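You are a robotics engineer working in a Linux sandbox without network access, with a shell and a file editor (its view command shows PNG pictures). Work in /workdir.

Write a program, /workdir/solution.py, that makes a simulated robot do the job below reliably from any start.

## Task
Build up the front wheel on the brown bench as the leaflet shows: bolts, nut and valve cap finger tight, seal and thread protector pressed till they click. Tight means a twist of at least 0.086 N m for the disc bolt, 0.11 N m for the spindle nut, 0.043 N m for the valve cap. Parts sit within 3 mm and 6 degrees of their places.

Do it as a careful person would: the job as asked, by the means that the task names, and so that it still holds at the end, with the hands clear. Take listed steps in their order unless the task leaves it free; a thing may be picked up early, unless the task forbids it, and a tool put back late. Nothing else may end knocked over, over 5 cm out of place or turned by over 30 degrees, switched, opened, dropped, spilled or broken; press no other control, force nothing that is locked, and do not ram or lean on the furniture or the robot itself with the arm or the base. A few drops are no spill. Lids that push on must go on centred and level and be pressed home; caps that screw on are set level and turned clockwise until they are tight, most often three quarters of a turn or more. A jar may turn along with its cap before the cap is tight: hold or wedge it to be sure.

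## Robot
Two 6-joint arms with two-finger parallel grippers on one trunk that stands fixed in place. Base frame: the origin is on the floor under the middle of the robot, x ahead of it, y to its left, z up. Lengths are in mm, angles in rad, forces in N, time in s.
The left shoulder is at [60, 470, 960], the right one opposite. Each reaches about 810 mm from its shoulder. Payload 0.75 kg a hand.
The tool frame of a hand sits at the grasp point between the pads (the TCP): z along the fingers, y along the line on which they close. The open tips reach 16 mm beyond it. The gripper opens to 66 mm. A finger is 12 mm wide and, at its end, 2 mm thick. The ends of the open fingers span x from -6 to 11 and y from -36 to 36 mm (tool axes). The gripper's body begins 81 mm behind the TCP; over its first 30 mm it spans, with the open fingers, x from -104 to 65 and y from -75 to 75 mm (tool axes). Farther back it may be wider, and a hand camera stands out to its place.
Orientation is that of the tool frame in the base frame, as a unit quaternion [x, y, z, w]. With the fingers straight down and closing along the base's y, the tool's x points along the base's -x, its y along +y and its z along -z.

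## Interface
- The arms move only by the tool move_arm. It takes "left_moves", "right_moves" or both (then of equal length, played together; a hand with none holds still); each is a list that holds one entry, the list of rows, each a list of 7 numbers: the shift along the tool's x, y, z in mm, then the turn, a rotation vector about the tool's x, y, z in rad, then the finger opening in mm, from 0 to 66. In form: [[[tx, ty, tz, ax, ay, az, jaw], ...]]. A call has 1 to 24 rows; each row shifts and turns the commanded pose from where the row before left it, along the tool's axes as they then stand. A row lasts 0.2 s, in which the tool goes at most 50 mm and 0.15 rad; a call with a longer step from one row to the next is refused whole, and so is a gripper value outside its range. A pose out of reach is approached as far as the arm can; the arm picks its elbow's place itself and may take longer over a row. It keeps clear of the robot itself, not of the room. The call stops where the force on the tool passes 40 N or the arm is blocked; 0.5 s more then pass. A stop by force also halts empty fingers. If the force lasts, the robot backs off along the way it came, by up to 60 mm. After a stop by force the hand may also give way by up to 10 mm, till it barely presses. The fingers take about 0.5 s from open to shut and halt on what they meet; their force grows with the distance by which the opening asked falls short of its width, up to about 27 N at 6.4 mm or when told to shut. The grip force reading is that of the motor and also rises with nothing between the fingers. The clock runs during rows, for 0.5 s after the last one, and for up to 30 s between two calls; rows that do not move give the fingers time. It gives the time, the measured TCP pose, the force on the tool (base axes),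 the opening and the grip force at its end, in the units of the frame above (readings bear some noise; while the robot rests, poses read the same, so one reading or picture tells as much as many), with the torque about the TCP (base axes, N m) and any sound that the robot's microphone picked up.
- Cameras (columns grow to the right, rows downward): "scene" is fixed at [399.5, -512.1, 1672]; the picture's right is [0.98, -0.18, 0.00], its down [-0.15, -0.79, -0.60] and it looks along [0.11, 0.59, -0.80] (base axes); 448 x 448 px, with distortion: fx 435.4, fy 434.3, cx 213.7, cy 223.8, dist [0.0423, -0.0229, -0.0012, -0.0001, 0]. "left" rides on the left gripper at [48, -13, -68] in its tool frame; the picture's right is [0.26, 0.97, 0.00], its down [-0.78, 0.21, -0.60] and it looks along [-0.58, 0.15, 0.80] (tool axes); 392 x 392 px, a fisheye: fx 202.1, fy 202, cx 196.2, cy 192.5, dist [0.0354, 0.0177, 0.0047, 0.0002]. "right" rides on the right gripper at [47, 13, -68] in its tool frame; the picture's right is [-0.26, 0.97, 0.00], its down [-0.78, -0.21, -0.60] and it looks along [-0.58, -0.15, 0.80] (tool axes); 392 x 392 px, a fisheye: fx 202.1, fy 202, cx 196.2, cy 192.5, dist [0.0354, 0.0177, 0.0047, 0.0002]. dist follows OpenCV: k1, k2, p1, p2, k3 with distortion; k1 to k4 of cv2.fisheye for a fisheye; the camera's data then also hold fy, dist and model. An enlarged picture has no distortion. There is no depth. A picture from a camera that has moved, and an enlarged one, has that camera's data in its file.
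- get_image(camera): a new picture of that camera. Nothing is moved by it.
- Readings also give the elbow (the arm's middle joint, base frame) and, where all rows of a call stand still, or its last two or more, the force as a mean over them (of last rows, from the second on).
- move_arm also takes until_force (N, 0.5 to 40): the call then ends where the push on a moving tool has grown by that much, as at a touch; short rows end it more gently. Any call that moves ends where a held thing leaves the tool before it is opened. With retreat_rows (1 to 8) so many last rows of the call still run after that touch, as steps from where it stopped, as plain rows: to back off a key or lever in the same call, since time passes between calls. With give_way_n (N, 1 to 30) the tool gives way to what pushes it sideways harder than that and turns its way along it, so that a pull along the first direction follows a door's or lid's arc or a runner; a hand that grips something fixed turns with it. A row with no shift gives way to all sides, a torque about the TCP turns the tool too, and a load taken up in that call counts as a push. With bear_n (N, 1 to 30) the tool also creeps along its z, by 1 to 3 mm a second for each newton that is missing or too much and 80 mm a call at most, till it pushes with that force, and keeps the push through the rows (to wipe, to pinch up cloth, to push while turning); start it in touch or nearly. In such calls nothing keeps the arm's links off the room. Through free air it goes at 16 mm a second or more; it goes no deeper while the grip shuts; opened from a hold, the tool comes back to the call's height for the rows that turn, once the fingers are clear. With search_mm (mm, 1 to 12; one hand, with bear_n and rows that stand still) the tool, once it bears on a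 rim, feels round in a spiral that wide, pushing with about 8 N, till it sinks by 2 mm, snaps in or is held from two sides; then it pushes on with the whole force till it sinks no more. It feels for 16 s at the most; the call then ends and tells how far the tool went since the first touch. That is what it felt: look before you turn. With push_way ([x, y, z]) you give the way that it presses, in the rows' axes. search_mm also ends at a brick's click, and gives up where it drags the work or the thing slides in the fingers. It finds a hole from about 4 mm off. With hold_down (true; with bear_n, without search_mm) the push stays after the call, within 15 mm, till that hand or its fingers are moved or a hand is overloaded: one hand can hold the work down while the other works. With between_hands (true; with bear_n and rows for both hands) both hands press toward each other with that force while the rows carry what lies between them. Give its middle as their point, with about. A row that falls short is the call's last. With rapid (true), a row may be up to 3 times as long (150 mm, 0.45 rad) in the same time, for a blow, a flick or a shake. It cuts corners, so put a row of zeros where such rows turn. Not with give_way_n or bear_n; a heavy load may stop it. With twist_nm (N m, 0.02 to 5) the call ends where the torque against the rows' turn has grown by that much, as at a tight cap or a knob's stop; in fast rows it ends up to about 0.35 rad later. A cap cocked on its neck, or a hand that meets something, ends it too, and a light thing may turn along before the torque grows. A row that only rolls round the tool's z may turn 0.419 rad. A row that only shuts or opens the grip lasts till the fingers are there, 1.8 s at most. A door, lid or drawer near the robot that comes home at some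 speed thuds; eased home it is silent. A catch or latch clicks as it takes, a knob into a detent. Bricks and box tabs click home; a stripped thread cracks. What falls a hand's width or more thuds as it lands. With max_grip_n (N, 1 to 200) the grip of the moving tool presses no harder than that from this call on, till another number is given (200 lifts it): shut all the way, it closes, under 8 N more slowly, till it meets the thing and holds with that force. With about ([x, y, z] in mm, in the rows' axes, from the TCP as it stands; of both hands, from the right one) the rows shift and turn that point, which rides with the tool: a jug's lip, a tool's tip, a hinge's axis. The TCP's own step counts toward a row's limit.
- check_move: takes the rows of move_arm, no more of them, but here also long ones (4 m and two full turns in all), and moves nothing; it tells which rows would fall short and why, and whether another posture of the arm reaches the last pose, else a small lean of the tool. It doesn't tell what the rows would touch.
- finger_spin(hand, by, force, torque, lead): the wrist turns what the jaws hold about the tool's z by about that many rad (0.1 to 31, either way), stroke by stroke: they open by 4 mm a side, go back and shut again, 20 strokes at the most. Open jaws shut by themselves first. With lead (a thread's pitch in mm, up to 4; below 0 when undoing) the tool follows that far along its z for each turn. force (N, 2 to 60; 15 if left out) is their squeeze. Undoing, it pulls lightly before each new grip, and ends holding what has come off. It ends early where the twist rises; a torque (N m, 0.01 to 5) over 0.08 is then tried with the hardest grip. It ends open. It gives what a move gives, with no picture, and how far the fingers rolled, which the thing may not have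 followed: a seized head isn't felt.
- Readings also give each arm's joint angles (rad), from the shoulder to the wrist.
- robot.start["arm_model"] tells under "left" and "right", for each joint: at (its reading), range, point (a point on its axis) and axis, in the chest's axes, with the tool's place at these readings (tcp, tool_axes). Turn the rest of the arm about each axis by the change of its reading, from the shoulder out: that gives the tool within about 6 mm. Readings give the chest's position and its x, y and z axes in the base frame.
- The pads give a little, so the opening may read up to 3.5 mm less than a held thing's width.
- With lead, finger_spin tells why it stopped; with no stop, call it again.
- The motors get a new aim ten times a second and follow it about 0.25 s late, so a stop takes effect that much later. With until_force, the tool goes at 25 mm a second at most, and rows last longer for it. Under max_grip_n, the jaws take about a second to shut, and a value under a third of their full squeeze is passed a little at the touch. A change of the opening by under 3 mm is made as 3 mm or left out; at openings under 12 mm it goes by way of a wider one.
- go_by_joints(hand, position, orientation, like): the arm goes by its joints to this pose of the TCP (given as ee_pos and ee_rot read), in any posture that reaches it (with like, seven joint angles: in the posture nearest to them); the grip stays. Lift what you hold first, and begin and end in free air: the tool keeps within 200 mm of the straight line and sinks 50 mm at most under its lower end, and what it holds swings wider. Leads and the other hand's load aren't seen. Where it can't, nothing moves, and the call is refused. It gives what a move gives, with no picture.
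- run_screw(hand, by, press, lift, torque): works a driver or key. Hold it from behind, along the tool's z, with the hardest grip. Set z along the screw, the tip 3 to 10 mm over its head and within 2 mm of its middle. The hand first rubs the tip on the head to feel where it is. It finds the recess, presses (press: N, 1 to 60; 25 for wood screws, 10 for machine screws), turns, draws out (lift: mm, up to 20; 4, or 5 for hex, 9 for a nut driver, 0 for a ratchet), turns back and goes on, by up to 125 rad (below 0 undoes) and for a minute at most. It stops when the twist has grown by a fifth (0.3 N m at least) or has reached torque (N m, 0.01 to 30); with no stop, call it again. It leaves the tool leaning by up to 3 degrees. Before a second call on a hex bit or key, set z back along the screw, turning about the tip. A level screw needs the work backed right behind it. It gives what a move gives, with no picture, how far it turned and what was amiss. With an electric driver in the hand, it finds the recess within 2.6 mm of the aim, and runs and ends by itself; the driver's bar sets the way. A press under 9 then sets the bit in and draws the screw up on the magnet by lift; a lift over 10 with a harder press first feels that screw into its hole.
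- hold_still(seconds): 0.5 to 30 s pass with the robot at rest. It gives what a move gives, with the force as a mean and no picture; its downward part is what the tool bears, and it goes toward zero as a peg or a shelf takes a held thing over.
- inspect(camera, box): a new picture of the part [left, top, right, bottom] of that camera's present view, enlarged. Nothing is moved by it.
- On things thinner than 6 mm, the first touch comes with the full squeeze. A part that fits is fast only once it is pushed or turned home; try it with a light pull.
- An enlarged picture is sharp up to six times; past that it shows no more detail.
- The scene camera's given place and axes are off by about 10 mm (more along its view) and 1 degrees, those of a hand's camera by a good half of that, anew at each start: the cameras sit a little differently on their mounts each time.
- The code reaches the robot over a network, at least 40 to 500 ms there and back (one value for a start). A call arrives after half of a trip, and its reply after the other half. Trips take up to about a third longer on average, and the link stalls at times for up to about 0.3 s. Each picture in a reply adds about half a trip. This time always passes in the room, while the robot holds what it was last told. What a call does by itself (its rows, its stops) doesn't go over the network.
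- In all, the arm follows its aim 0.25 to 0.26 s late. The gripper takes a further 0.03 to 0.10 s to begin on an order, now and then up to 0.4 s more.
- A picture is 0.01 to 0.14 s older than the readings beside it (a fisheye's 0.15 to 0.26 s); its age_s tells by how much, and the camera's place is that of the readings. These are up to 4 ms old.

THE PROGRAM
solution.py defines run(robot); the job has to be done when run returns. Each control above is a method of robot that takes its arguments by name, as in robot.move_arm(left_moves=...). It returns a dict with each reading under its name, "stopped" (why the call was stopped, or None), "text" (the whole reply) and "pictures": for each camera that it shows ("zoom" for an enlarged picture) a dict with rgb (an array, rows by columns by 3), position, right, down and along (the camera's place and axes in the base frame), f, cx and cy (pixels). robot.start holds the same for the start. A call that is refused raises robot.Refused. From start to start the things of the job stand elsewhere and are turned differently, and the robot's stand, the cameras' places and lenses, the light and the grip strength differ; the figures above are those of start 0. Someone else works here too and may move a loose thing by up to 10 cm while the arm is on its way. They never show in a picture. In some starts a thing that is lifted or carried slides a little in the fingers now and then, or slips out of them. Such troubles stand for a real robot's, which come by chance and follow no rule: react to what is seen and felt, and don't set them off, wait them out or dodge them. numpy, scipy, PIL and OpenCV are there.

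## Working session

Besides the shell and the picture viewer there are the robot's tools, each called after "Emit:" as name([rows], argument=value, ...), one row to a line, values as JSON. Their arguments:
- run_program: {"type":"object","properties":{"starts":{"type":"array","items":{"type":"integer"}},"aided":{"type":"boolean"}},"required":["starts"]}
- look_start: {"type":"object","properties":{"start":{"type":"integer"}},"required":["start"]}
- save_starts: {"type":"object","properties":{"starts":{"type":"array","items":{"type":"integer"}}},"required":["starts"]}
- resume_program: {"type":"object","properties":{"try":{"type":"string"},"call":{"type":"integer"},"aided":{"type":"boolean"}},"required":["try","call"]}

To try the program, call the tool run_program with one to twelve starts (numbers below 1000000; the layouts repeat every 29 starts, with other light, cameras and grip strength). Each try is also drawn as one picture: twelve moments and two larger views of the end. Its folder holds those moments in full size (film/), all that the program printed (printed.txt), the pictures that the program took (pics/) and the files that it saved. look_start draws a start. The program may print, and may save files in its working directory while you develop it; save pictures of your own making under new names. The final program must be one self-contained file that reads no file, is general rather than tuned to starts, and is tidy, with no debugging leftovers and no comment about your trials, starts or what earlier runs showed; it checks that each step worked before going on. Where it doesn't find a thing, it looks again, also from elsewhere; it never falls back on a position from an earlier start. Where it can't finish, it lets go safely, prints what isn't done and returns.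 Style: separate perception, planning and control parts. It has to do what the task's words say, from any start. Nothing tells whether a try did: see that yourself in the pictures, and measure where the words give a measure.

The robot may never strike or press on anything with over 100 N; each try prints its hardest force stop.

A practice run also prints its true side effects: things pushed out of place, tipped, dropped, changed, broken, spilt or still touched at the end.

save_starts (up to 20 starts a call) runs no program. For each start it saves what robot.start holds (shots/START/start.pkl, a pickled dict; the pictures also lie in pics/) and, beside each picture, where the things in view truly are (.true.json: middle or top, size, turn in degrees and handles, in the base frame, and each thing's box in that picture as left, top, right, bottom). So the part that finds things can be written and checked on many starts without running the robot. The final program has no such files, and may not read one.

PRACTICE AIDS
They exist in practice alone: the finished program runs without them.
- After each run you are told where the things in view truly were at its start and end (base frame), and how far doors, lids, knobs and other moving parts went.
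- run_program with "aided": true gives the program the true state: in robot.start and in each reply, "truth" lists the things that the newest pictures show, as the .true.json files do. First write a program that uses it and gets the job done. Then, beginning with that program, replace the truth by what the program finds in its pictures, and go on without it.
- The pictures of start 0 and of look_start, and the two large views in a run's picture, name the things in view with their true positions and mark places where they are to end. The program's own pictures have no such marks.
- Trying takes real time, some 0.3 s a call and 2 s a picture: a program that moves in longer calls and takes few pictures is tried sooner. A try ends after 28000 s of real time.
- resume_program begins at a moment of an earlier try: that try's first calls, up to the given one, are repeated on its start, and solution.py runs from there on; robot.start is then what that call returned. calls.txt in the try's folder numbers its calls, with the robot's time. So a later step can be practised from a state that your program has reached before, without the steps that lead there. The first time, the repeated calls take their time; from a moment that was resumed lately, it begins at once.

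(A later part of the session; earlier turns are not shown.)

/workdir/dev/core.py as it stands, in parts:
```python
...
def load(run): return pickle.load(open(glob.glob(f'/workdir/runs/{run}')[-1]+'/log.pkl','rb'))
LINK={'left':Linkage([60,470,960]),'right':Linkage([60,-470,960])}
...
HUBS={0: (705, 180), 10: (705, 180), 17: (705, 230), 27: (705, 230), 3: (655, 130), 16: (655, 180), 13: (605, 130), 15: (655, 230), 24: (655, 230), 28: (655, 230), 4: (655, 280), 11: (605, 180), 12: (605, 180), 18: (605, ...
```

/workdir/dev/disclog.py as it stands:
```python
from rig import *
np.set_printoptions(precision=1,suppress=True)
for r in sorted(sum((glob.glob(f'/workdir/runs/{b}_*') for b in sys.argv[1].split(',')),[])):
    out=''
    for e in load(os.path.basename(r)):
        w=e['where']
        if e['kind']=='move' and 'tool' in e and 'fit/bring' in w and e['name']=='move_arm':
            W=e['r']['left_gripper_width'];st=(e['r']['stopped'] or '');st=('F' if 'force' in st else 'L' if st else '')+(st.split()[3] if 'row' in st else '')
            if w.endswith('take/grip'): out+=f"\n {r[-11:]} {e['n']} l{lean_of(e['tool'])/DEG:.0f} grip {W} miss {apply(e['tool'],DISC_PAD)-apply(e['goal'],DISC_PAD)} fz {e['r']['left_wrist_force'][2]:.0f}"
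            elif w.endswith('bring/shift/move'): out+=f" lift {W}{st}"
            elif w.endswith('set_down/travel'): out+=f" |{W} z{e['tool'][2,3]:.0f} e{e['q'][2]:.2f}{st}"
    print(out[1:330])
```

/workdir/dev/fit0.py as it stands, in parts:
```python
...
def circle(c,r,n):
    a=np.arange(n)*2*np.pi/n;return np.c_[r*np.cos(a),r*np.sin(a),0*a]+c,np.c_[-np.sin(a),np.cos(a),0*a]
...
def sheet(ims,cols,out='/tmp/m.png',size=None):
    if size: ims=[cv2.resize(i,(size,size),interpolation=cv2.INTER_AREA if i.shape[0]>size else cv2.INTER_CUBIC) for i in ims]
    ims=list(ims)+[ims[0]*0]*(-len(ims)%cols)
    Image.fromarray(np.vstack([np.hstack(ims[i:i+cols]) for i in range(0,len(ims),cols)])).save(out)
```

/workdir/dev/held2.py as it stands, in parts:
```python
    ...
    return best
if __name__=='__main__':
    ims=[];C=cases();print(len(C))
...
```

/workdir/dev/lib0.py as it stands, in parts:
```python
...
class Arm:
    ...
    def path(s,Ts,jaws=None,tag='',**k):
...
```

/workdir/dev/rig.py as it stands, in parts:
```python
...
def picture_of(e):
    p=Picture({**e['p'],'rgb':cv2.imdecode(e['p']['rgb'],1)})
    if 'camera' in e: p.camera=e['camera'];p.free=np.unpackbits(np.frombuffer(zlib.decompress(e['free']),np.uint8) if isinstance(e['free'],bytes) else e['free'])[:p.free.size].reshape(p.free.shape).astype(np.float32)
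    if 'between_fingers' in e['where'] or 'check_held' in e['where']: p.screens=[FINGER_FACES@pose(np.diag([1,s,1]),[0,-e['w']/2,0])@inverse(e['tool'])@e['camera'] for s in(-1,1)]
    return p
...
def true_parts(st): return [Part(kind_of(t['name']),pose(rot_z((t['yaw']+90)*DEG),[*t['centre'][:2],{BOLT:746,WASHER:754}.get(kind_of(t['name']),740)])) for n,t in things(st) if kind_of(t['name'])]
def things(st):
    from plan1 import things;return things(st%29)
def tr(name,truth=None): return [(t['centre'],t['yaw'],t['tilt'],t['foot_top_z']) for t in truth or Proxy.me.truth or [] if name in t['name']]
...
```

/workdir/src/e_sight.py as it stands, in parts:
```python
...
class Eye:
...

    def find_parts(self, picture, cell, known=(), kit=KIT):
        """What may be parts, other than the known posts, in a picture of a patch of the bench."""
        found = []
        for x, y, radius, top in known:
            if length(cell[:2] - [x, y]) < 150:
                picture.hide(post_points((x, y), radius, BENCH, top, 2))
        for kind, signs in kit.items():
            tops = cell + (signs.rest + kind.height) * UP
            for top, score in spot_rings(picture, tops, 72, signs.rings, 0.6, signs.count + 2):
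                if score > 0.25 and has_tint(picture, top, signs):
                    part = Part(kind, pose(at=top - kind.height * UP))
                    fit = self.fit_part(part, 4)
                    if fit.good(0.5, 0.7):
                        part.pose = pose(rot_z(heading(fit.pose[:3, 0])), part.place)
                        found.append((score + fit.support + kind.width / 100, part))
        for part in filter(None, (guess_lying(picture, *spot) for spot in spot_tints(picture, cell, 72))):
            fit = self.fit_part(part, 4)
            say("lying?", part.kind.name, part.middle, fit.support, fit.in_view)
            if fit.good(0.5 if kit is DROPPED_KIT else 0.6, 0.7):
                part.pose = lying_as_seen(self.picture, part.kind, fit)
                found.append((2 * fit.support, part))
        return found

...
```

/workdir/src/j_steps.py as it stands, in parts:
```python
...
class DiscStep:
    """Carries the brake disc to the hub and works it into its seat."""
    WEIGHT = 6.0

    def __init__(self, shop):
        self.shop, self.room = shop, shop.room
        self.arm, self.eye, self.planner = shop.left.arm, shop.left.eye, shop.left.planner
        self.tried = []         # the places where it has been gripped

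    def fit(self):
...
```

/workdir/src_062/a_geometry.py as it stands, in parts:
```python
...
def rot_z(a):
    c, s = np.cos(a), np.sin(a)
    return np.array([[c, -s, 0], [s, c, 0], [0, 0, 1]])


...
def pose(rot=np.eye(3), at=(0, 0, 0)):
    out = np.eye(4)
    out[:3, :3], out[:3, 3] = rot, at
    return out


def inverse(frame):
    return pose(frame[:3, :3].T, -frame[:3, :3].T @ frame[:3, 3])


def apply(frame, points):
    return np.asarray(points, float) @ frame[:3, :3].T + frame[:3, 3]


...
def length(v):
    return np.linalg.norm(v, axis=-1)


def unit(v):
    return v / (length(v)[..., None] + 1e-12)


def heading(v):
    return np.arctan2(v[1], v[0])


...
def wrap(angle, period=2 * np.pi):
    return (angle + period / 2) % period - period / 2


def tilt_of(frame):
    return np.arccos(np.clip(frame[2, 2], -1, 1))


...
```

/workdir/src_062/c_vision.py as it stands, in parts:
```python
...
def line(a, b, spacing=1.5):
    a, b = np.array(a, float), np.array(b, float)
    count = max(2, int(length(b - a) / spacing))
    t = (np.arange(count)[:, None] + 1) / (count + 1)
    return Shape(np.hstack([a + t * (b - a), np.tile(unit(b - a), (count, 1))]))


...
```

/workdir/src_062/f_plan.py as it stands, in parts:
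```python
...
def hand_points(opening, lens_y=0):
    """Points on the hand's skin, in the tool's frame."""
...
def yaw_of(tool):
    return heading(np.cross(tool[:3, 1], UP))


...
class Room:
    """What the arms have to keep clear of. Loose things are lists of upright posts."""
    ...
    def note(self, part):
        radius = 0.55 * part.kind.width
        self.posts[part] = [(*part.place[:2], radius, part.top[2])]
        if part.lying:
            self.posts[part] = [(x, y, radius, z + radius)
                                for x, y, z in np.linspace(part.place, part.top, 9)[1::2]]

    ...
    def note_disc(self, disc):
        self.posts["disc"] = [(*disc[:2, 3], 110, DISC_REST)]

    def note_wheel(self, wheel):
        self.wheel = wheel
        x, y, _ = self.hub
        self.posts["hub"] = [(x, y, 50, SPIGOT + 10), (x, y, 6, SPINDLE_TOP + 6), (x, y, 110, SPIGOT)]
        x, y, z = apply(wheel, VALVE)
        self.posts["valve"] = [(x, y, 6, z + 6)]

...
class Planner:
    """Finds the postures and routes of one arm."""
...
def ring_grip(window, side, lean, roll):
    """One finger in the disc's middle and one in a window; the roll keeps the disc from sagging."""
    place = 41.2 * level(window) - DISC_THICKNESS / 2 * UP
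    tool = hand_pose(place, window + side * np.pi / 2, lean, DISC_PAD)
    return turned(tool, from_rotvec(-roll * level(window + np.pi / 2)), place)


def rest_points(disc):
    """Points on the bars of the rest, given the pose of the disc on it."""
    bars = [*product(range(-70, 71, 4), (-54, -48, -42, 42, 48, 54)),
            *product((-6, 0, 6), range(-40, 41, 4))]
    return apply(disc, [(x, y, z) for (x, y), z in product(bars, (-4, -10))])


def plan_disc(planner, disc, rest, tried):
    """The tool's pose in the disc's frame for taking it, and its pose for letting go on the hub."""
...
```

View /tmp/m.png

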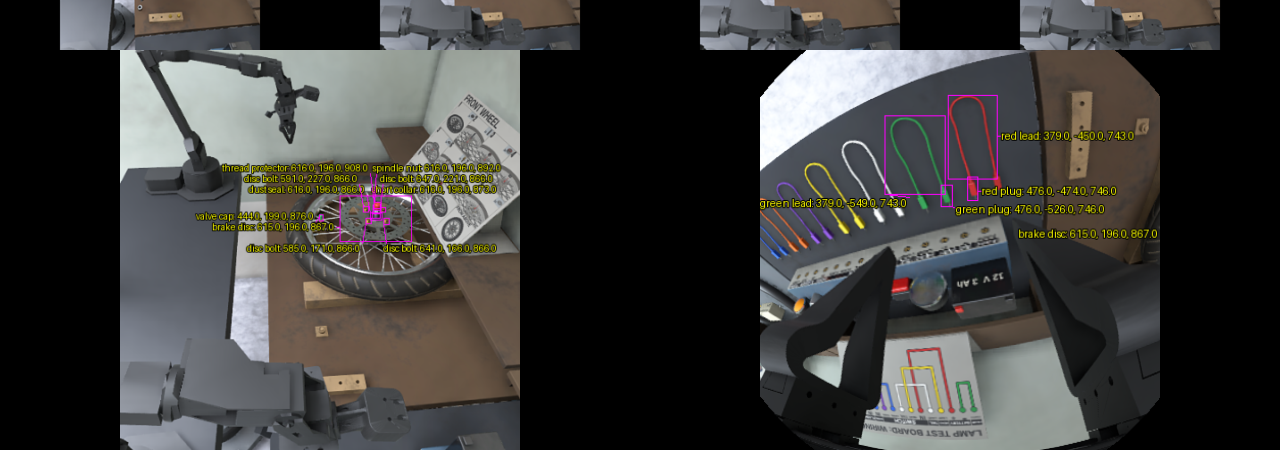

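```bash
cd /workdir/dev; cat > disc9.py <<'EOF'
from rig import *
def setup(st):
    room=Room();room.note_wheel(pose(at=[*HUBS[st%29],865.]));parts=true_parts(st)
    for p in parts:
        if p.kind not in (TUBE,BEARING,SEAL): room.note(p)
    t=[t for n,t in things(st) if t['name'].endswith('brake disc')][0]
    disc=pose(rot_z(wrap(t['yaw']*DEG,np.pi/2)),[*t['centre'][:2],DISC_REST]);room.note_disc(disc)
    return room,Planner(LINK['left'],room),disc,parts
if __name__=='__main__':
  ims=[]
  for st in range(29):
    room,P,disc,parts=setup(st);t0=time.time();plan=plan_disc(P,disc,rest_points(disc),[])
    grip,rel=plan;end=rel@inverse(grip)
    print(st,HUBS[st],(disc[:2,3]-room.hub[:2]).round(),plan_disc.note,'yaw %.0f->%.0f'%(yaw_of(disc@grip)/DEG,yaw_of(rel)/DEG),'tilt %.0f'%(tilt_of(end)/DEG),round(time.time()-t0,1))
    im=np.full((200,260,3),255,np.uint8);f=lambda p:(int(130-(p[1]-room.hub[1])/5),int(70-(p[0]-room.hub[0])/5))
    for r in(281,211,50): cv2.circle(im,f(room.hub),r//5,(0,0,0))
    cv2.circle(im,f(disc[:3,3]),22,(255,0,0));cv2.circle(im,f([60,470]),6,(0,0,255),-1)
    cv2.line(im,f([181,-999]),f([181,999]),(0,0,255));cv2.line(im,f([room.hub[0]-310,-999]),f([room.hub[0]-310,999]),(160,90,0));cv2.line(im,f([room.hub[0]+143,-999]),f([room.hub[0]+143,999]),(160,90,0))
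    for p in parts:
        if p in room.posts: cv2.circle(im,f(p.place),2,(0,150,0),-1)
    cv2.putText(im,str(st),(2,14),0,.5,(0,0,0));ims.append(im)
  sheet(ims,6)
EOF
python3 disc9.py
```

```text
0 (705, 180) [-96. 421.] (158, -1, 45, 22, array([-7.07,  7.07,  0.  ]), np.float64(1.0)) yaw 61->-23 tilt 3 5.3
1 (555, 180) [-125.  446.] (158, 1, 10, 18, array([-3.83, -9.24,  0.  ]), np.float64(0.8)) yaw -90->-23 tilt 7 0.3
2 (605, 230) [-51. 453.] (158, -1, 15, 18, array([ 0., 10.,  0.]), np.float64(0.7)) yaw 80->-23 tilt 7 1.1
3 (655, 130) [-180.  450.] (158, -1, 45, 22, array([-1.53,  3.7 ,  0.  ]), np.float64(1.1)) yaw 92->-23 tilt 3 5.6
4 (655, 280) [-211.  422.] (158, -1, 25, 14, array([4.24, 4.24, 0.  ]), np.float64(0.9)) yaw 61->-23 tilt 11 2.9
5 (605, 280) [-142.  429.] (202, 1, 10, 22, array([  5.36, -12.93,   0.  ]), np.float64(0.7)) yaw -53->23 tilt 3 0.4
6 (555, 230) [-203.  437.] (158, -1, 10, 10, array([1.53, 3.7 , 0.  ]), np.float64(0.7)) yaw 74->-23 tilt 15 0.3
7 (555, 230) [-138.  456.] (158, -1, 10, 10, array([1.53, 3.7 , 0.  ]), np.float64(0.7)) yaw 88->-23 tilt 15 0.3
8 (555, 230) [-182.  446.] (158, -1, 10, 10, array([1.53, 3.7 , 0.  ]), np.float64(0.7)) yaw 74->-23 tilt 15 0.3
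9 (605, 330) [-119.  441.] (338, 1, 10, 10, array([-1.53, -3.7 ,  0.  ]), np.float64(0.3)) yaw 51->-23 tilt 15 0.3
10 (705, 180) [-75. 460.] (158, -1, 45, 22, array([-7.07,  7.07,  0.  ]), np.float64(1.1)) yaw 50->-23 tilt 3 3.8
11 (605, 180) [-84. 448.] (158, 1, 20, 22, array([-9.9, -9.9,  0. ]), np.float64(0.9)) yaw -88->-23 tilt 3 2.9
12 (605, 180) [-99. 445.] (158, 1, 20, 22, array([-9.9, -9.9,  0. ]), np.float64(0.8)) yaw -87->-23 tilt 3 2.9
13 (605, 130) [-116.  421.] (158, -1, 30, 10, array([0.77, 1.85, 0.  ]), np.float64(1.0)) yaw 63->-23 tilt 15 3.9
14 (605, 230) [-63. 441.] (158, -1, 15, 18, array([ 0., 10.,  0.]), np.float64(0.6)) yaw 72->-23 tilt 7 1.1
15 (655, 230) [-100.  415.] (158, -1, 30, 10, array([0.77, 1.85, 0.  ]), np.float64(0.9)) yaw 64->-23 tilt 15 3.2
16 (655, 180) [-126.  438.] (158, -1, 40, 22, array([-2.3 ,  5.54,  0.  ]), np.float64(1.1)) yaw 70->-23 tilt 3 4.7
17 (705, 230) [-184.  449.] (158, -1, 40, 22, array([-4.24,  4.24,  0.  ]), np.float64(1.1)) yaw 63->-23 tilt 3 5.8
18 (605, 180) [-126.  450.] (158, -1, 25, 14, array([4.24, 4.24, 0.  ]), np.float64(0.9)) yaw 53->-23 tilt 11 3.1
19 (605, 280) [-139.  432.] (158, -1, 10, 18, array([ 0., 12.,  0.]), np.float64(0.6)) yaw 62->-23 tilt 7 0.4
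20 (605, 230) [-130.  426.] (158, -1, 15, 18, array([ 0., 10.,  0.]), np.float64(0.7)) yaw 61->-23 tilt 7 1.7
21 (555, 280) [-76. 438.] (158, -1, 10, 10, array([1.53, 3.7 , 0.  ]), np.float64(0.6)) yaw 86->-23 tilt 15 0.3
22 (555, 230) [-116.  446.] (158, -1, 10, 10, array([1.53, 3.7 , 0.  ]), np.float64(0.7)) yaw 94->-23 tilt 15 0.3
23 (555, 230) [-156.  438.] (158, -1, 10, 10, array([1.53, 3.7 , 0.  ]), np.float64(0.7)) yaw 53->-23 tilt 15 0.3
24 (655, 230) [-137.  425.] (158, -1, 30, 10, array([0.77, 1.85, 0.  ]), np.float64(0.9)) yaw 64->-23 tilt 15 3.9
25 (555, 230) [-162.  440.] (158, -1, 10, 10, array([1.53, 3.7 , 0.  ]), np.float64(0.7)) yaw 76->-23 tilt 15 0.3
26 (555, 230) [-183.  447.] (158, -1, 10, 10, array([1.53, 3.7 , 0.  ]), np.float64(0.7)) yaw 81->-23 tilt 15 0.3
27 (705, 230) [-142.  457.] (158, -1, 40, 22, array([-4.24,  4.24,  0.  ]), np.float64(1.0)) yaw 58->-23 tilt 3 4.5
28 (655, 230) [-96. 458.] (158, -1, 30, 10, array([0.77, 1.85, 0.  ]), np.float64(0.8)) yaw 56->-23 tilt 15 2.6
```

View /tmp/m.png

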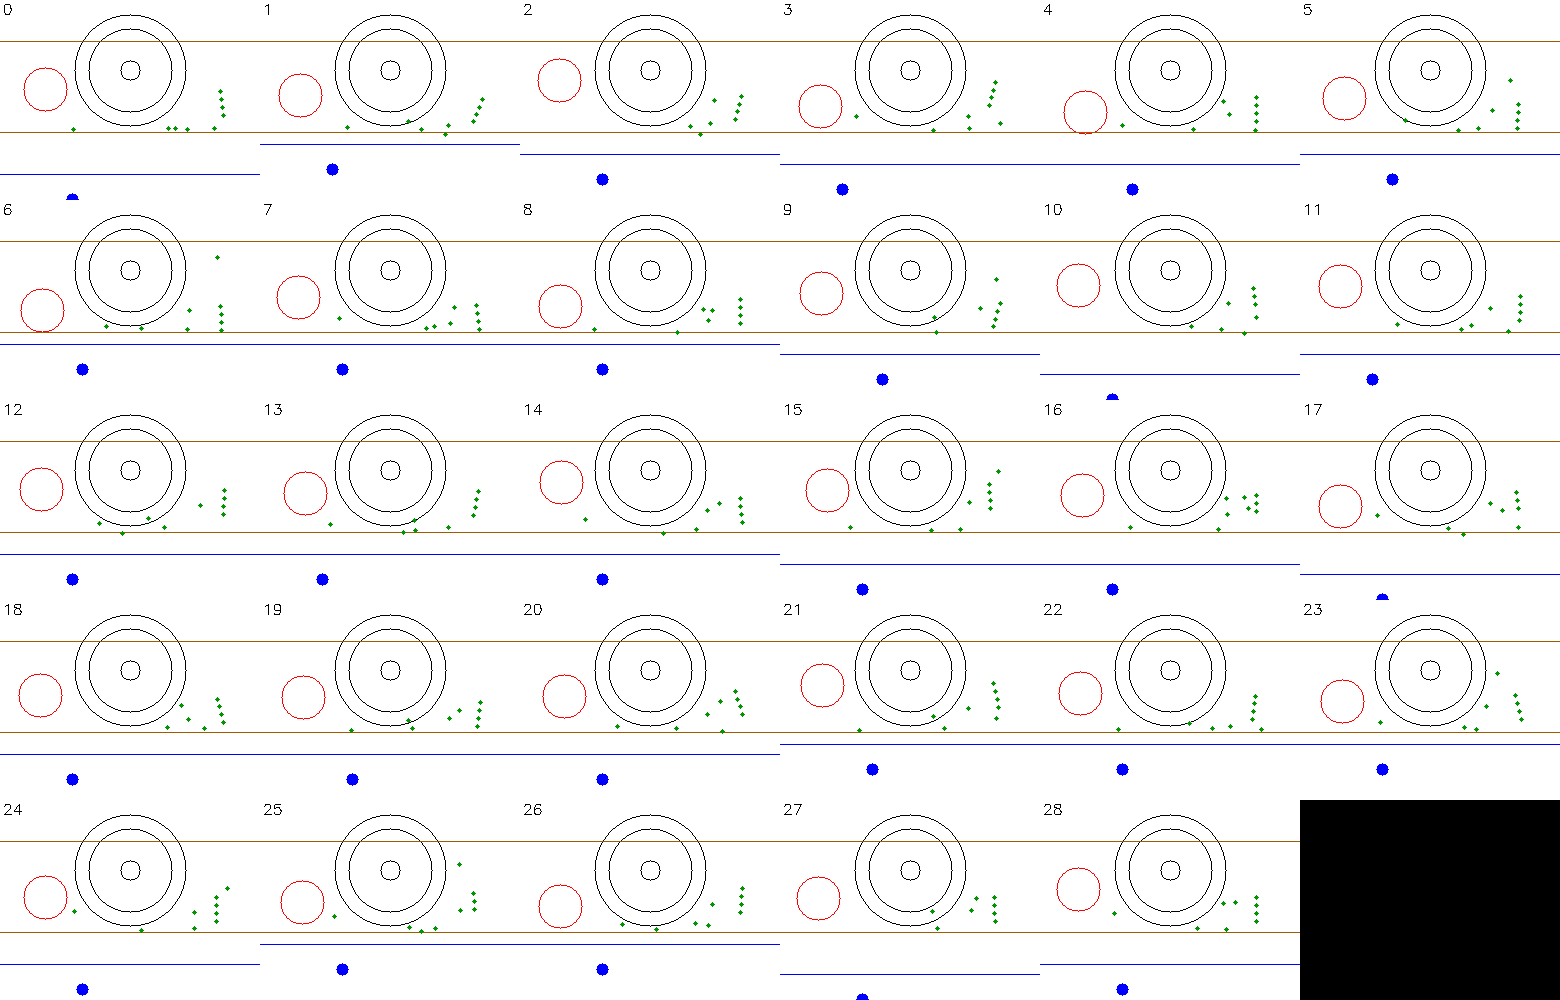

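```bash
cd /workdir/dev; cat mv.py; python3 mv.py 062_start39 570 576 "brake disc" | cut -c1-230; python3 mv.py 062_start31 507 514 "brake disc" | cut -c1-230; python3 - <<'EOF'
from rig import *
for r in sorted(glob.glob('/workdir/runs/062_*')):
    for e in load(os.path.basename(r)):
        if e['kind']=='pic' and 'bring/set_down' in e['where']: print(r[-2:],e['tool'][:3,3].round(),tr('brake disc',e['truth'] or [{'name':''}]))
EOF
```

```text
# mv.py RUN a b [thing]: the moves between two calls, toe from the hub
from rig import *
run=sys.argv[1] if sys.argv[1]!='last' else os.path.basename(sorted(glob.glob('/workdir/runs/*'))[-1]);a,b=map(int,sys.argv[2:4])
hub=state('*_start'+run.split('start')[1]).room.hub*[1,1,0];np.set_printoptions(precision=1);last=None
for e in load(run):
    if a<=e['n']<=b and e['kind']=='move' and 'tool' in e and e['name']!='hold_still' and not('approach' in e['where'] or 'settle' in e['where'] and e['name']=='move_arm' and not os.environ.get('ALL')):
        h=e['h'];print(e['n'],e['where'][-16:],apply(e['tool'],TOE)-hub,'g',apply(e['goal'],TOE)-hub,'y%d l%d'%(yaw_of(e['tool'])/DEG,lean_of(e['tool'])/DEG),e['r'][h+'_gripper_width'],np.round(e['r'][h+'_wrist_force']),(e['r']['stopped'] or '')[:50],e['r'].get('heard') or '')
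    elif a<=e['n']<=b and e['kind']=='pic' and sys.argv[4:] and e.get('truth'):
        t=[(list(np.round(np.array(t[0])-hub)),t[1],t[2]) for t in tr(sys.argv[4],e['truth']) if t[0][2]>780 or sys.argv[5:]]
        if t!=last: print(e['n'],str(t).replace('np.float64',''))
        last=t
570 ring/take/settle [-107.7  494.7  749.4] g [-107.7  493.1  746. ] y49 l45 30.4 [-9.  1. 22.]  
571 /bring/take/grip [-107.6  494.6  749.1] g [-107.7  493.1  746. ] y49 l45 26.6 [-2. -1.  2.] stopped in row 1 (left hand): the force on the too 
572 g/take/grip/rest [-107.6  494.6  749.2] g [-107.6  494.6  749.1] y48 l45 26.6 [-2.  1. -0.]  
573 bring/shift/move [-110.2  469.9  785.8] g [-107.6  469.6  789.1] y48 l44 25.1 [ 18.   2. -18.]  
574 /set_down/travel [-116.9  468.4  788.6] g [ 14.3  47.1 930.5] y47 l42 25.1 [-2. -0. -2.] stopped in row 4 (left hand): the force on the too 
575 down/travel/rest [-116.8  468.3  788.4] g [-116.9  468.4  788.6] y47 l42 25.1 [  6.   1. -10.]  
576 /bring/rise/move [-125.   468.4  788.3] g [-116.9  468.4  934.2] y45 l40 25.1 [-1. -1. -1.] stopped in row 5 (left hand): the force on the too 
507 /bring/take/grip [-102.   455.6  747.4] g [-102.   455.   747.1] y81 l15 24.2 [-14.  -3.   5.]  
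508 bring/shift/move [-103.9  430.8  786.3] g [-102.   430.   787.1] y81 l14 24.0 [ 24.   7. -15.]  
509 /set_down/travel [ -71.9  370.7 1021.6] g [ 13.5  53.3 929.1] y61 l12 24.0 [-20.  -2. -12.]  
510 /set_down/travel [   3.8   99.6 1009.8] g [ 13.5  53.3 929.1] y-13 l11 24.0 [-26.  12. -16.] stopped in row 18 (left hand): the force on the to 
511 down/travel/rest [   3.7  101.8 1009.6] g [   3.8   99.6 1009.8] y-13 l10 24.0 [ -7.   3. -13.]  
512 /set_down/travel [  6.8  92.4 977.9] g [ 13.5  53.3 929.1] y-16 l10 24.0 [-12.   5.  -9.] stopped in row 3 (left hand): the force on the too 
513 down/travel/rest [  5.6  92.8 973.6] g [  6.8  92.4 977.9] y-16 l9 24.0 [ -1.  -0. -11.]  
514 /set_down/travel [  9.2  81.3 944.9] g [ 13.5  53.3 929.1] y-18 l9 24.0 [-6.  3. -6.] stopped in row 3 (left hand): the force on the too 
30 [569. 220. 945.] [([557.0, 185.0, 949.0], 179.0, 15, [910.0, 989.0])]
32 [669. 168. 952.] [([651.0, 134.0, 940.0], -180.0, 20, [889.0, 990.0])]
37 [574. 271. 949.] [([555.0, 233.0, 953.0], 180.0, 15, [914.0, 991.0])]
39 [598. 663. 821.] [([627.0, 639.0, 809.0], -105.0, 10, [782.0, 837.0])]
39 [701. 211. 935.] [([688.0, 177.0, 925.0], -179.0, 15, [885.0, 966.0])]
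40 [623. 241. 947.] [([611.0, 195.0, 951.0], -85.0, 17, [906.0, 997.0])]
44 [669. 268. 948.] [([655.0, 232.0, 952.0], 179.0, 17, [909.0, 996.0])]
45 [669. 223. 952.] [([655.0, 182.0, 953.0], 178.0, 11, [924.0, 981.0])]
50 [576. 316. 947.] [([556.0, 284.0, 949.0], 180.0, 15, [912.0, 987.0])]
54 [570. 276. 949.] [([555.0, 234.0, 953.0], 178.0, 15, [914.0, 992.0])]
55 [540. 185. 947.] [([553.0, 224.0, 952.0], -3.0, 16, [911.0, 992.0])]
```

```bash
cd /workdir/dev; python3 mv.py 062_start39 577 590 "brake disc" x | cut -c1-170; python3 mv.py 062_start39 647 652 "brake disc" x| cut -c1-170; python3 mv.py 062_start31 515 524 | cut -c1-170;  python3 - <<'EOF'
from rig import *
for r,ns in(('062_start39',(571,574,576,578)),('062_start31',(510,512,518))):
  for e in load(r):
    if e['n'] in ns and e['kind']=='move': print(e['n'],e['r']['stopped'],np.round(e['args']['left_moves'][0][:3],2).tolist() if 'left_moves' in e['args'] else '')
for r in sorted(glob.glob('/workdir/runs/062_*')):
    print(r[-2:],[(e['where'].split('bring/')[1][:14],int(length(e['r']['left_wrist_force'])),round(e['q'][2],1)) for e in load(os.path.basename(r)) if e['kind']=='move' and 'q' in e and e['name']=='move_arm' and (e['where'].endswith('bring/shift/move') or e['where'].endswith('bring/set_down/travel'))][:4].__repr__().replace('np.float64','').replace('set_down/trave','T'))
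EOF
```

```text
577 g/rise/move/rest [-125.   468.4  788.3] g [-125.   468.4  788.3] y45 l40 25.1 [ 1. -0. -7.]  
578 /bring/rise/move [-124.2  468.4  932. ] g [-125.   468.4  934.1] y45 l39 25.1 [  5.   0. -15.]  
579 /set_down/travel [-108.3  492.5  803.2] g [-107.7  493.1  801. ] y49 l45 25.1 [ 1. -1. -0.]  
581 [([(-76.0), (459.0), (809.0)], -105.0, 10)]
588 down/let_go/move [-105.   493.1  753.4] g [-107.7  493.1  746. ] y48 l45 25.5 [-0. -1. 10.]  
589 down/let_go/move [-104.9  493.2  752.7] g [-107.7  493.1  746. ] y49 l46 25.5 [ 2. -1. 12.]  
590 down/let_go/grip [-104.3  492.5  752.9] g [-107.7  493.1  746. ] y49 l45 31.5 [ 1. -0. -0.]  
647 ring/take/settle [-111.8  491.9  749.4] g [-111.6  489.9  746.4] y50 l45 30.8 [-13.   1.  22.]  
648 /bring/take/grip [-111.2  491.7  748.7] g [-111.6  489.9  746.4] y50 l45 26.6 [-10.   1.  22.]  
649 bring/shift/move [-119.1  451.7  764.9] g [-111.6  464.9  786.4] y47 l42 25.1 [ 18.   1. -19.]  
650 /set_down/travel [-29.3 306.  938.4] g [ 14.3  47.1 930.5] y17 l38 25.1 [-19.   4.  -6.]  
651 /set_down/travel [  5.5  35.3 916.2] g [ 14.3  47.1 930.5] y-24 l44 25.1 [ 0. -1. -1.]  
515 down/travel/rest [  9.3  81.2 946.5] g [  9.2  81.3 944.9] y-18 l9 24.0 [14. -7. -2.]  
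516 /set_down/travel [  7.5  72.1 919.6] g [ 13.5  53.3 929.1] y-21 l9 24.0 [-21.  10. -10.] stopped in row 2 (left hand): the force on the too 
517 down/travel/rest [  6.9  74.  921.2] g [  7.5  72.1 919.6] y-21 l9 24.0 [-13.   6. -12.]  
518 /bring/rise/move [  7.8  73.6 935. ] g [  7.5  72.1 932.4] y-21 l9 24.0 [ -7.   4. -12.]  
519 /set_down/travel [  1.8  76.2 926.1] g [-102.   455.   802.1] y-22 l7 24.0 [-21.  10.  -9.] stopped in row 3 (left hand): the force on the too 
520 down/travel/rest [  1.8  76.  926.9] g [  1.8  76.2 926.1] y-22 l7 24.0 [-1. -0. -8.]  
521 /set_down/travel [ -4.5  78.9 923.2] g [-102.   455.   802.1] y-23 l5 24.0 [ 7. -3. -1.] stopped in row 3 (left hand): the force on the too 
522 down/travel/rest [ -4.3  79.6 923.6] g [ -4.5  78.9 923.2] y-23 l5 24.0 [-1.  0. -9.]  
523 /set_down/travel [ -9.8  81.9 922.1] g [-102.   455.   802.1] y-23 l3 24.0 [ 4. -3. -1.] stopped in row 3 (left hand): the force on the too 
524 down/travel/rest [-10.8  82.1 920.2] g [ -9.8  81.9 922.1] y-23 l3 24.0 [ 9. -6. -7.]  
571 stopped in row 1 (left hand): the force on the tool passed its limit at 40 N (the readings are from after the stop); the commanded pose is now the measured one [[0.0, 0.0, 0.0, 0.0, 0.0, 0.0, 0.0]]
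574 stopped in row 4 (left hand): the force on the tool passed its limit at 40 N (the readings are from after the stop); the commanded pose is now the measured one [[-7.65, 5.16, -7.16, 0.0, -0.0, -0.0, 0.0], [-7.43, 5.04, -7.23, 0.0, -0.0, -0.0, 0.0], [-7.73, 4.87, -7.41, 0.0, -0.0, -0.0, 0.0]]
576 stopped in row 5 (left hand): the force on the tool passed its limit at 40 N (the readings are from after the stop); the commanded pose is now the measured one [[-9.4, 6.89, -9.8, 0.0, -0.01, -0.01, 0.0], [-3.64, 3.6, -4.79, -0.0, 0.0, 0.0, 0.0], [-4.22, 3.51, -4.95, 0.0, 0.0, 0.0, 0.0]]
578 None [[-8.85, 7.31, -9.95, 0.0, -0.01, -0.01, 0.0], [-3.48, 3.81, -4.9, -0.0, 0.0, 0.0, 0.0], [-4.05, 3.74, -5.07, 0.0, 0.0, 0.0, 0.0]]
510 stopped in row 18 (left hand): the force on the tool passed its limit at 40 N (the readings are from after the stop); the commanded pose is now the measured one [[6.77, -14.34, -7.97, 0.03, -0.03, 0.07, 0.0], [6.09, -14.87, -7.94, 0.03, -0.03, 0.07, 0.0], [5.36, -15.39, -7.9, 0.03, -0.03, 0.07, 0.0]]
512 stopped in row 3 (left hand): the force on the tool passed its limit at 40 N (the readings are from after the stop); the commanded pose is now the measured one [[-4.51, -11.87, 5.86, 0.0, -0.04, 0.03, 0.0], [-3.05, -13.37, 12.78, 0.01, -0.03, 0.03, 0.0], [-1.83, -13.77, 12.71, 0.01, -0.03, 0.03, 0.0]]
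518 None [[-2.98, 4.33, -11.0, -0.0, -0.01, -0.0, 0.0], [-1.14, 2.57, -6.77, 0.0, -0.0, -0.0, 0.0]]
30 [('shift/move', 20, (1.9)), ('T', 17, (1.4)), ('T', 14, (0.7)), ('T', 5, (0.9))]
31 [('shift/move', 29, (1.1)), ('T', 23, (0.6)), ('T', 32, (0.6)), ('T', 15, (0.7))]
32 [('shift/move', 19, (1.7)), ('T', 19, (1.3)), ('T', 2, (1.0))]
37 [('shift/move', 19, (2.1)), ('T', 16, (1.4)), ('T', 19, (1.1))]
39 [('shift/move', 25, (1.4)), ('T', 2, (1.5)), ('T', 1, (1.4)), ('shift/move', 26, (1.5))]
40 [('shift/move', 25, (1.3)), ('T', 20, (0.9)), ('T', 13, (0.8)), ('shift/move', 22, (1.7))]
44 [('shift/move', 20, (1.5)), ('T', 16, (1.1)), ('T', 2, (1.0))]
45 [('shift/move', 21, (1.6)), ('T', 19, (1.2)), ('T', 25, (0.9))]
46 [('shift/move', 21, (1.8)), ('T', 17, (1.4)), ('T', 3, (0.9))]
50 [('shift/move', 16, (1.3)), ('T', 27, (0.8)), ('T', 34, (0.7)), ('T', 1, (1.2))]
54 [('shift/move', 16, (1.9)), ('T', 20, (1.4)), ('T', 24, (1.1))]
55 [('shift/move', 1, (2.0)), ('shift/move', 15, (1.8)), ('T', 17, (1.4)), ('T', 2, (1.0))]
```

```bash
cd /workdir/dev; cat show.py | head -20; python3 - <<'EOF'
from rig import *
ims=[]
for e in load('062_start39'):
    if e['kind']=='pic' and (545<e['n']<645 or ('survey' in e['where'] and 'find_parts' not in e['where'] and e['at'][1]>550 and e['at'][0]>650)):
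        im=cv2.resize(picture_of(e).rgb,(260,260),interpolation=cv2.INTER_AREA);cv2.putText(im,f"{e['n']} {e['where'].split('/')[-2]}",(2,12),0,.45,(255,255,0));ims.append(im)
ims=[i for i in ims][:4]+ims[-10:]
ims.append(cv2.resize(np.array(Image.open('/workdir/shots/10/pics/000_scene.png').convert('RGB'))[60:260,180:380],(260,260)))
sheet(ims,5)
EOF
```

```text
# show.py RUN cols size [words in where] [a:b slice] [n1-n2 call range]
from rig import *
import re
run=sys.argv[1] if sys.argv[1]!='last' else os.path.basename(sorted(glob.glob('/workdir/runs/*'))[-1])
A=sys.argv[4:];sl=[t for t in A if ':' in t];rg=[tuple(map(int,t.split('-'))) for t in A if re.fullmatch(r'\d+-\d+',t)];tags=[t for t in A if t[0].isalpha()]
ims=[]
for run in run.split(','):
  L=[e for e in load(run) if e['kind']=='pic' and 'dist' not in e['p'] and (not tags or any(t in e['where']+e['h'] for t in tags)) and (not rg or any(a<=e['n']<=b for a,b in rg))]
  if sl: L=eval('L['+sl[0]+']')
  for e in L:
    p=picture_of(e);F=sorted(e['fits'],key=lambda f:-f[4])[:1]
    im=draw(p,[(Shape(f[0].astype(float),*f[1:3]),p.camera@f[3]) for f in F if not os.environ.get('RAW')],1)
    im=cv2.resize(im,(int(sys.argv[3]),)*2,interpolation=cv2.INTER_AREA);cv2.putText(im,f"{e['n']}{e['h'][0]} {([''] + e['where'].split('/'))[-2].replace('check_','')} "+' '.join('%.2f'%f[4] for f in F),(2,12),0,.4,(255,255,0));ims.append(im)
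sheet(ims,int(sys.argv[2]))
```

View /tmp/m.png

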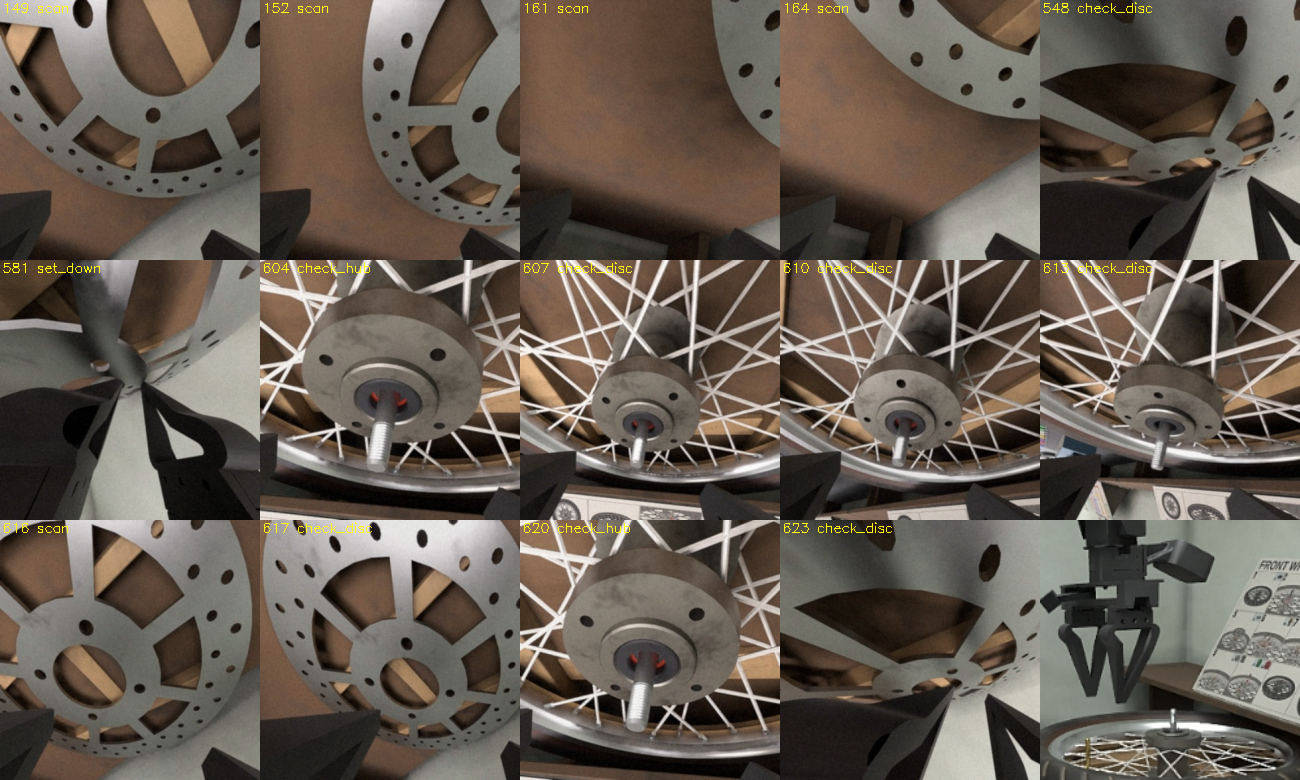

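```bash
cd /workdir/dev; python3 - <<'EOF'
from rig import *
import re
np.set_printoptions(precision=1,suppress=True)
for r in sorted(glob.glob('/workdir/runs/06[02]_*')):
    plans=[(int(l.split()[0][1:]),[int(x) for x in re.findall(r'-?\d+',l.split('plan')[1])[:4]]) for l in open(r+'/said.txt') if '] plan' in l]
    if not plans: continue
    for e in load(os.path.basename(r)):
        if e['kind']=='pic' and 'bring/set_down' in e['where'] and e['truth']:
            w,s,l,ro=[p for n,p in plans if n<e['n']][-1];g=ring_grip((w//45*45+22.5)*DEG,s,l*DEG,DISC_ROLL);D=e['tool']@inverse(g)
            t=tr('brake disc',e['truth'])
            if not t: continue
            t=t[0];pad=apply(e['tool'],DISC_PAD);out=unit((pad-D[:3,3])*[1,1,0]);el=lambda c:np.arcsin((c-pad)[2]/41.2)/DEG
            print(r[-11:],(s,l,ro),'pad z %.0f'%pad[2],'dir %.0f'%(heading(out)/DEG),'planned elev %.0f true elev %.0f tilt %d'%(el(D[:3,3]-1.75*UP),el(np.array(t[0])),t[2]),'low-pad %.0f'%(t[3][0]-pad[2]),e['w'])
EOF
```

```text
/060_start1 (-1, 10, 10) pad z 942 dir 67 planned elev 15 true elev 14 tilt 15 low-pad -27 24.2
060_start11 (1, 20, 14) pad z 940 dir -112 planned elev 11 true elev 13 tilt 16 low-pad -29 22.5
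060_start15 (-1, 30, 10) pad z 940 dir 67 planned elev 15 true elev 14 tilt 15 low-pad -29 24.2
060_start17 (-1, 45, 22) pad z 948 dir 67 planned elev 3 true elev -4 tilt 9 low-pad -30 24.8
/060_start2 (-1, 15, 18) pad z 814 dir 171 planned elev -0 true elev -3 tilt 3 low-pad -11 24.3
/060_start2 (-1, 15, 18) pad z 942 dir 68 planned elev 7 true elev 13 tilt 15 low-pad -24 23.0
060_start21 (-1, 10, 10) pad z 941 dir 68 planned elev 15 true elev 14 tilt 15 low-pad -28 23.8
060_start26 (-1, 10, 10) pad z 942 dir 67 planned elev 15 true elev 15 tilt 15 low-pad -27 23.9
/060_start5 (-1, 10, 14) pad z 943 dir 67 planned elev 11 true elev 11 tilt 12 low-pad -20 23.7
/060_start9 (1, 10, 10) pad z 941 dir -113 planned elev 15 true elev 14 tilt 15 low-pad -30 23.3
062_start30 (-1, 10, 10) pad z 939 dir 67 planned elev 15 true elev 14 tilt 15 low-pad -29 23.9
062_start32 (-1, 45, 22) pad z 946 dir 67 planned elev 3 true elev -8 tilt 20 low-pad -57 25.4
062_start37 (-1, 10, 10) pad z 942 dir 67 planned elev 15 true elev 15 tilt 15 low-pad -28 24.2
062_start39 (-1, 45, 22) pad z 815 dir 139 planned elev -0 true elev -8 tilt 10 low-pad -33 25.1
062_start39 (-1, 45, 22) pad z 929 dir 66 planned elev 3 true elev -5 tilt 15 low-pad -44 25.1
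062_start40 (-1, 20, 14) pad z 940 dir 68 planned elev 10 true elev 15 tilt 17 low-pad -34 23.0
062_start44 (-1, 30, 10) pad z 941 dir 67 planned elev 15 true elev 15 tilt 17 low-pad -32 24.2
062_start45 (-1, 35, 14) pad z 946 dir 67 planned elev 11 true elev 10 tilt 11 low-pad -22 24.7
062_start50 (-1, 10, 10) pad z 940 dir 67 planned elev 15 true elev 12 tilt 15 low-pad -28 24.2
062_start54 (-1, 10, 10) pad z 942 dir 67 planned elev 15 true elev 15 tilt 15 low-pad -28 24.1
062_start55 (1, 10, 10) pad z 941 dir -113 planned elev 15 true elev 16 tilt 16 low-pad -30 23.4
```

```bash
cd /workdir/dev; python3 - <<'EOF'
from rig import *
for l in range(10,51,5):
    g=pose(at=[0,0,DISC_REST])@ring_grip(0,-1,l*DEG,DISC_ROLL)
    c=lambda o:[apply(g,TOE+[0,s*(o/2+d),0])[2].round(1) for s in(-1,1) for d in(0,2)]
    print(l,apply(g,hand_points(33))[:,2].min().round(1),apply(g,hand_points(25))[:,2].min().round(1),np.array(c(31)),np.array(c(25)),'heel',np.array([apply(g,HEEL+[0,s*12.5,0])[2] for s in(-1,1)]))
EOF
python3 disclog.py 060 | cut -c1-150; python3 fall1.py | head -12 | cut -c1-150
```

```text
10 739.7 741.4 [740.2 739.4 753.3 754.2] [741.5 740.6 752.  752.9] heel [743.8  754.36]
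15 739.3 741.0 [739.8 739.  752.9 753.8] [741.1 740.3 751.7 752.5] heel [744.56 755.13]
20 739.0 740.7 [739.6 738.7 752.7 753.5] [740.8 740.  751.4 752.2] heel [745.39 755.95]
25 738.7 740.4 [739.4 738.5 752.5 753.3] [740.6 739.8 751.2 752.1] heel [746.27 756.84]
30 738.6 740.3 [739.3 738.4 752.4 753.2] [740.5 739.7 751.1 752. ] heel [747.2  757.77]
35 738.5 740.2 [739.3 738.4 752.4 753.2] [740.5 739.7 751.1 751.9] heel [748.17 758.74]
40 738.6 740.3 [739.4 738.5 752.5 753.3] [740.6 739.8 751.2 752. ] heel [749.18 759.75]
45 738.7 740.4 [739.5 738.7 752.6 753.5] [740.8 740.  751.4 752.2] heel [750.22 760.78]
50 738.9 740.6 [739.8 739.  752.9 753.7] [741.1 740.2 751.6 752.5] heel [751.27 761.84]
lift 24.2 |24.2 z917 e1.15 |24.2 z948 e0.92
lift 23.4 |22.5 z1015 e0.89 |22.5 z1062 e0.73 |22.5 z947 e0.90
lift 24.0 |23.9 z979 e0.93 |0.0 z1019 e0.78L8 lift 23.1F7 |23.2 z764 e1.38F4 |13.1 z1003 e1.06F7 |13.0 z1078 e0.67F16 |13.0 z1078 e0.70F8 |13.0 z1076 
lift 24.2 |24.2 z943 e1.13 |24.2 z948 e0.96
lift 24.8 |24.8 z906 e1.23 |24.8 z954 e0.92
lift 24.3 |24.3 z801 e1.09F3 |24.3 z801 e1.10F3 |24.3 z806 e1.11F4 |24.3 z817 e1.13F4 |24.3 z935 e1.09 |24.3 z820 e1.06 lift 24.3F6 |23.7 z767 e1.07F3
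lift 23.8 |23.8 z1072 e0.79 |23.8 z1079 e0.73 |23.8 z947 e1.18
lift 23.9 |23.9 z910 e1.35 |23.9 z949 e1.07


lift 23.7 |23.7 z936 e1.12 |23.7 z949 e0.91
lift 23.3 |23.3 z983 e1.11 |23.3 z948 e0.99
31 537 0.19 0.28 0.56 [614. 304. 734.] 42 [([571.0, 282.0, 861.0], 17)] 2.1
31 540 0.23 0.31 0.81 [667. 190. 888.] 14 [([571.0, 282.0, 861.0], 17)] 2.3
31 543 0.28 0.8 0.8 [568. 285. 863.] 18 [([571.0, 282.0, 861.0], 17)] 2.3
31 549 0.24 0.84 0.67 [568. 285. 864.] 17 [([571.0, 282.0, 861.0], 17)] 2.4
31 555 0.26 0.38 0.89 [647. 168. 895.] 16 [([571.0, 282.0, 861.0], 17)] 2.4
46 690 0.22 0.33 0.72 [703.  90. 814.] 12 [([715.0, 310.0, 874.0], 27)] 1.8
46 693 0.21 0.39 0.99 [841. 170. 826.] 18 [([715.0, 310.0, 874.0], 27)] 1.8
46 705 0.19 0.3 0.85 [805. 227. 837.] 14 [([715.0, 310.0, 874.0], 27)] 1.2
40 646 0.28 0.41 0.82 [664. 214. 899.] 16 [([559.0, 600.0, 755.0], 7)] 2.3
40 655 0.37 0.81 0.9 [546. 609. 758.] 7 [([559.0, 600.0, 755.0], 7)] 1.9
55 584 0.24 0.44 0.79 [621. 206. 902.] 17 [([361.0, 670.0, 758.0], 0)] 2.2
55 590 0.37 0.84 0.68 [363. 667. 760.] 0 [([361.0, 670.0, 758.0], 0)] 2.1
```

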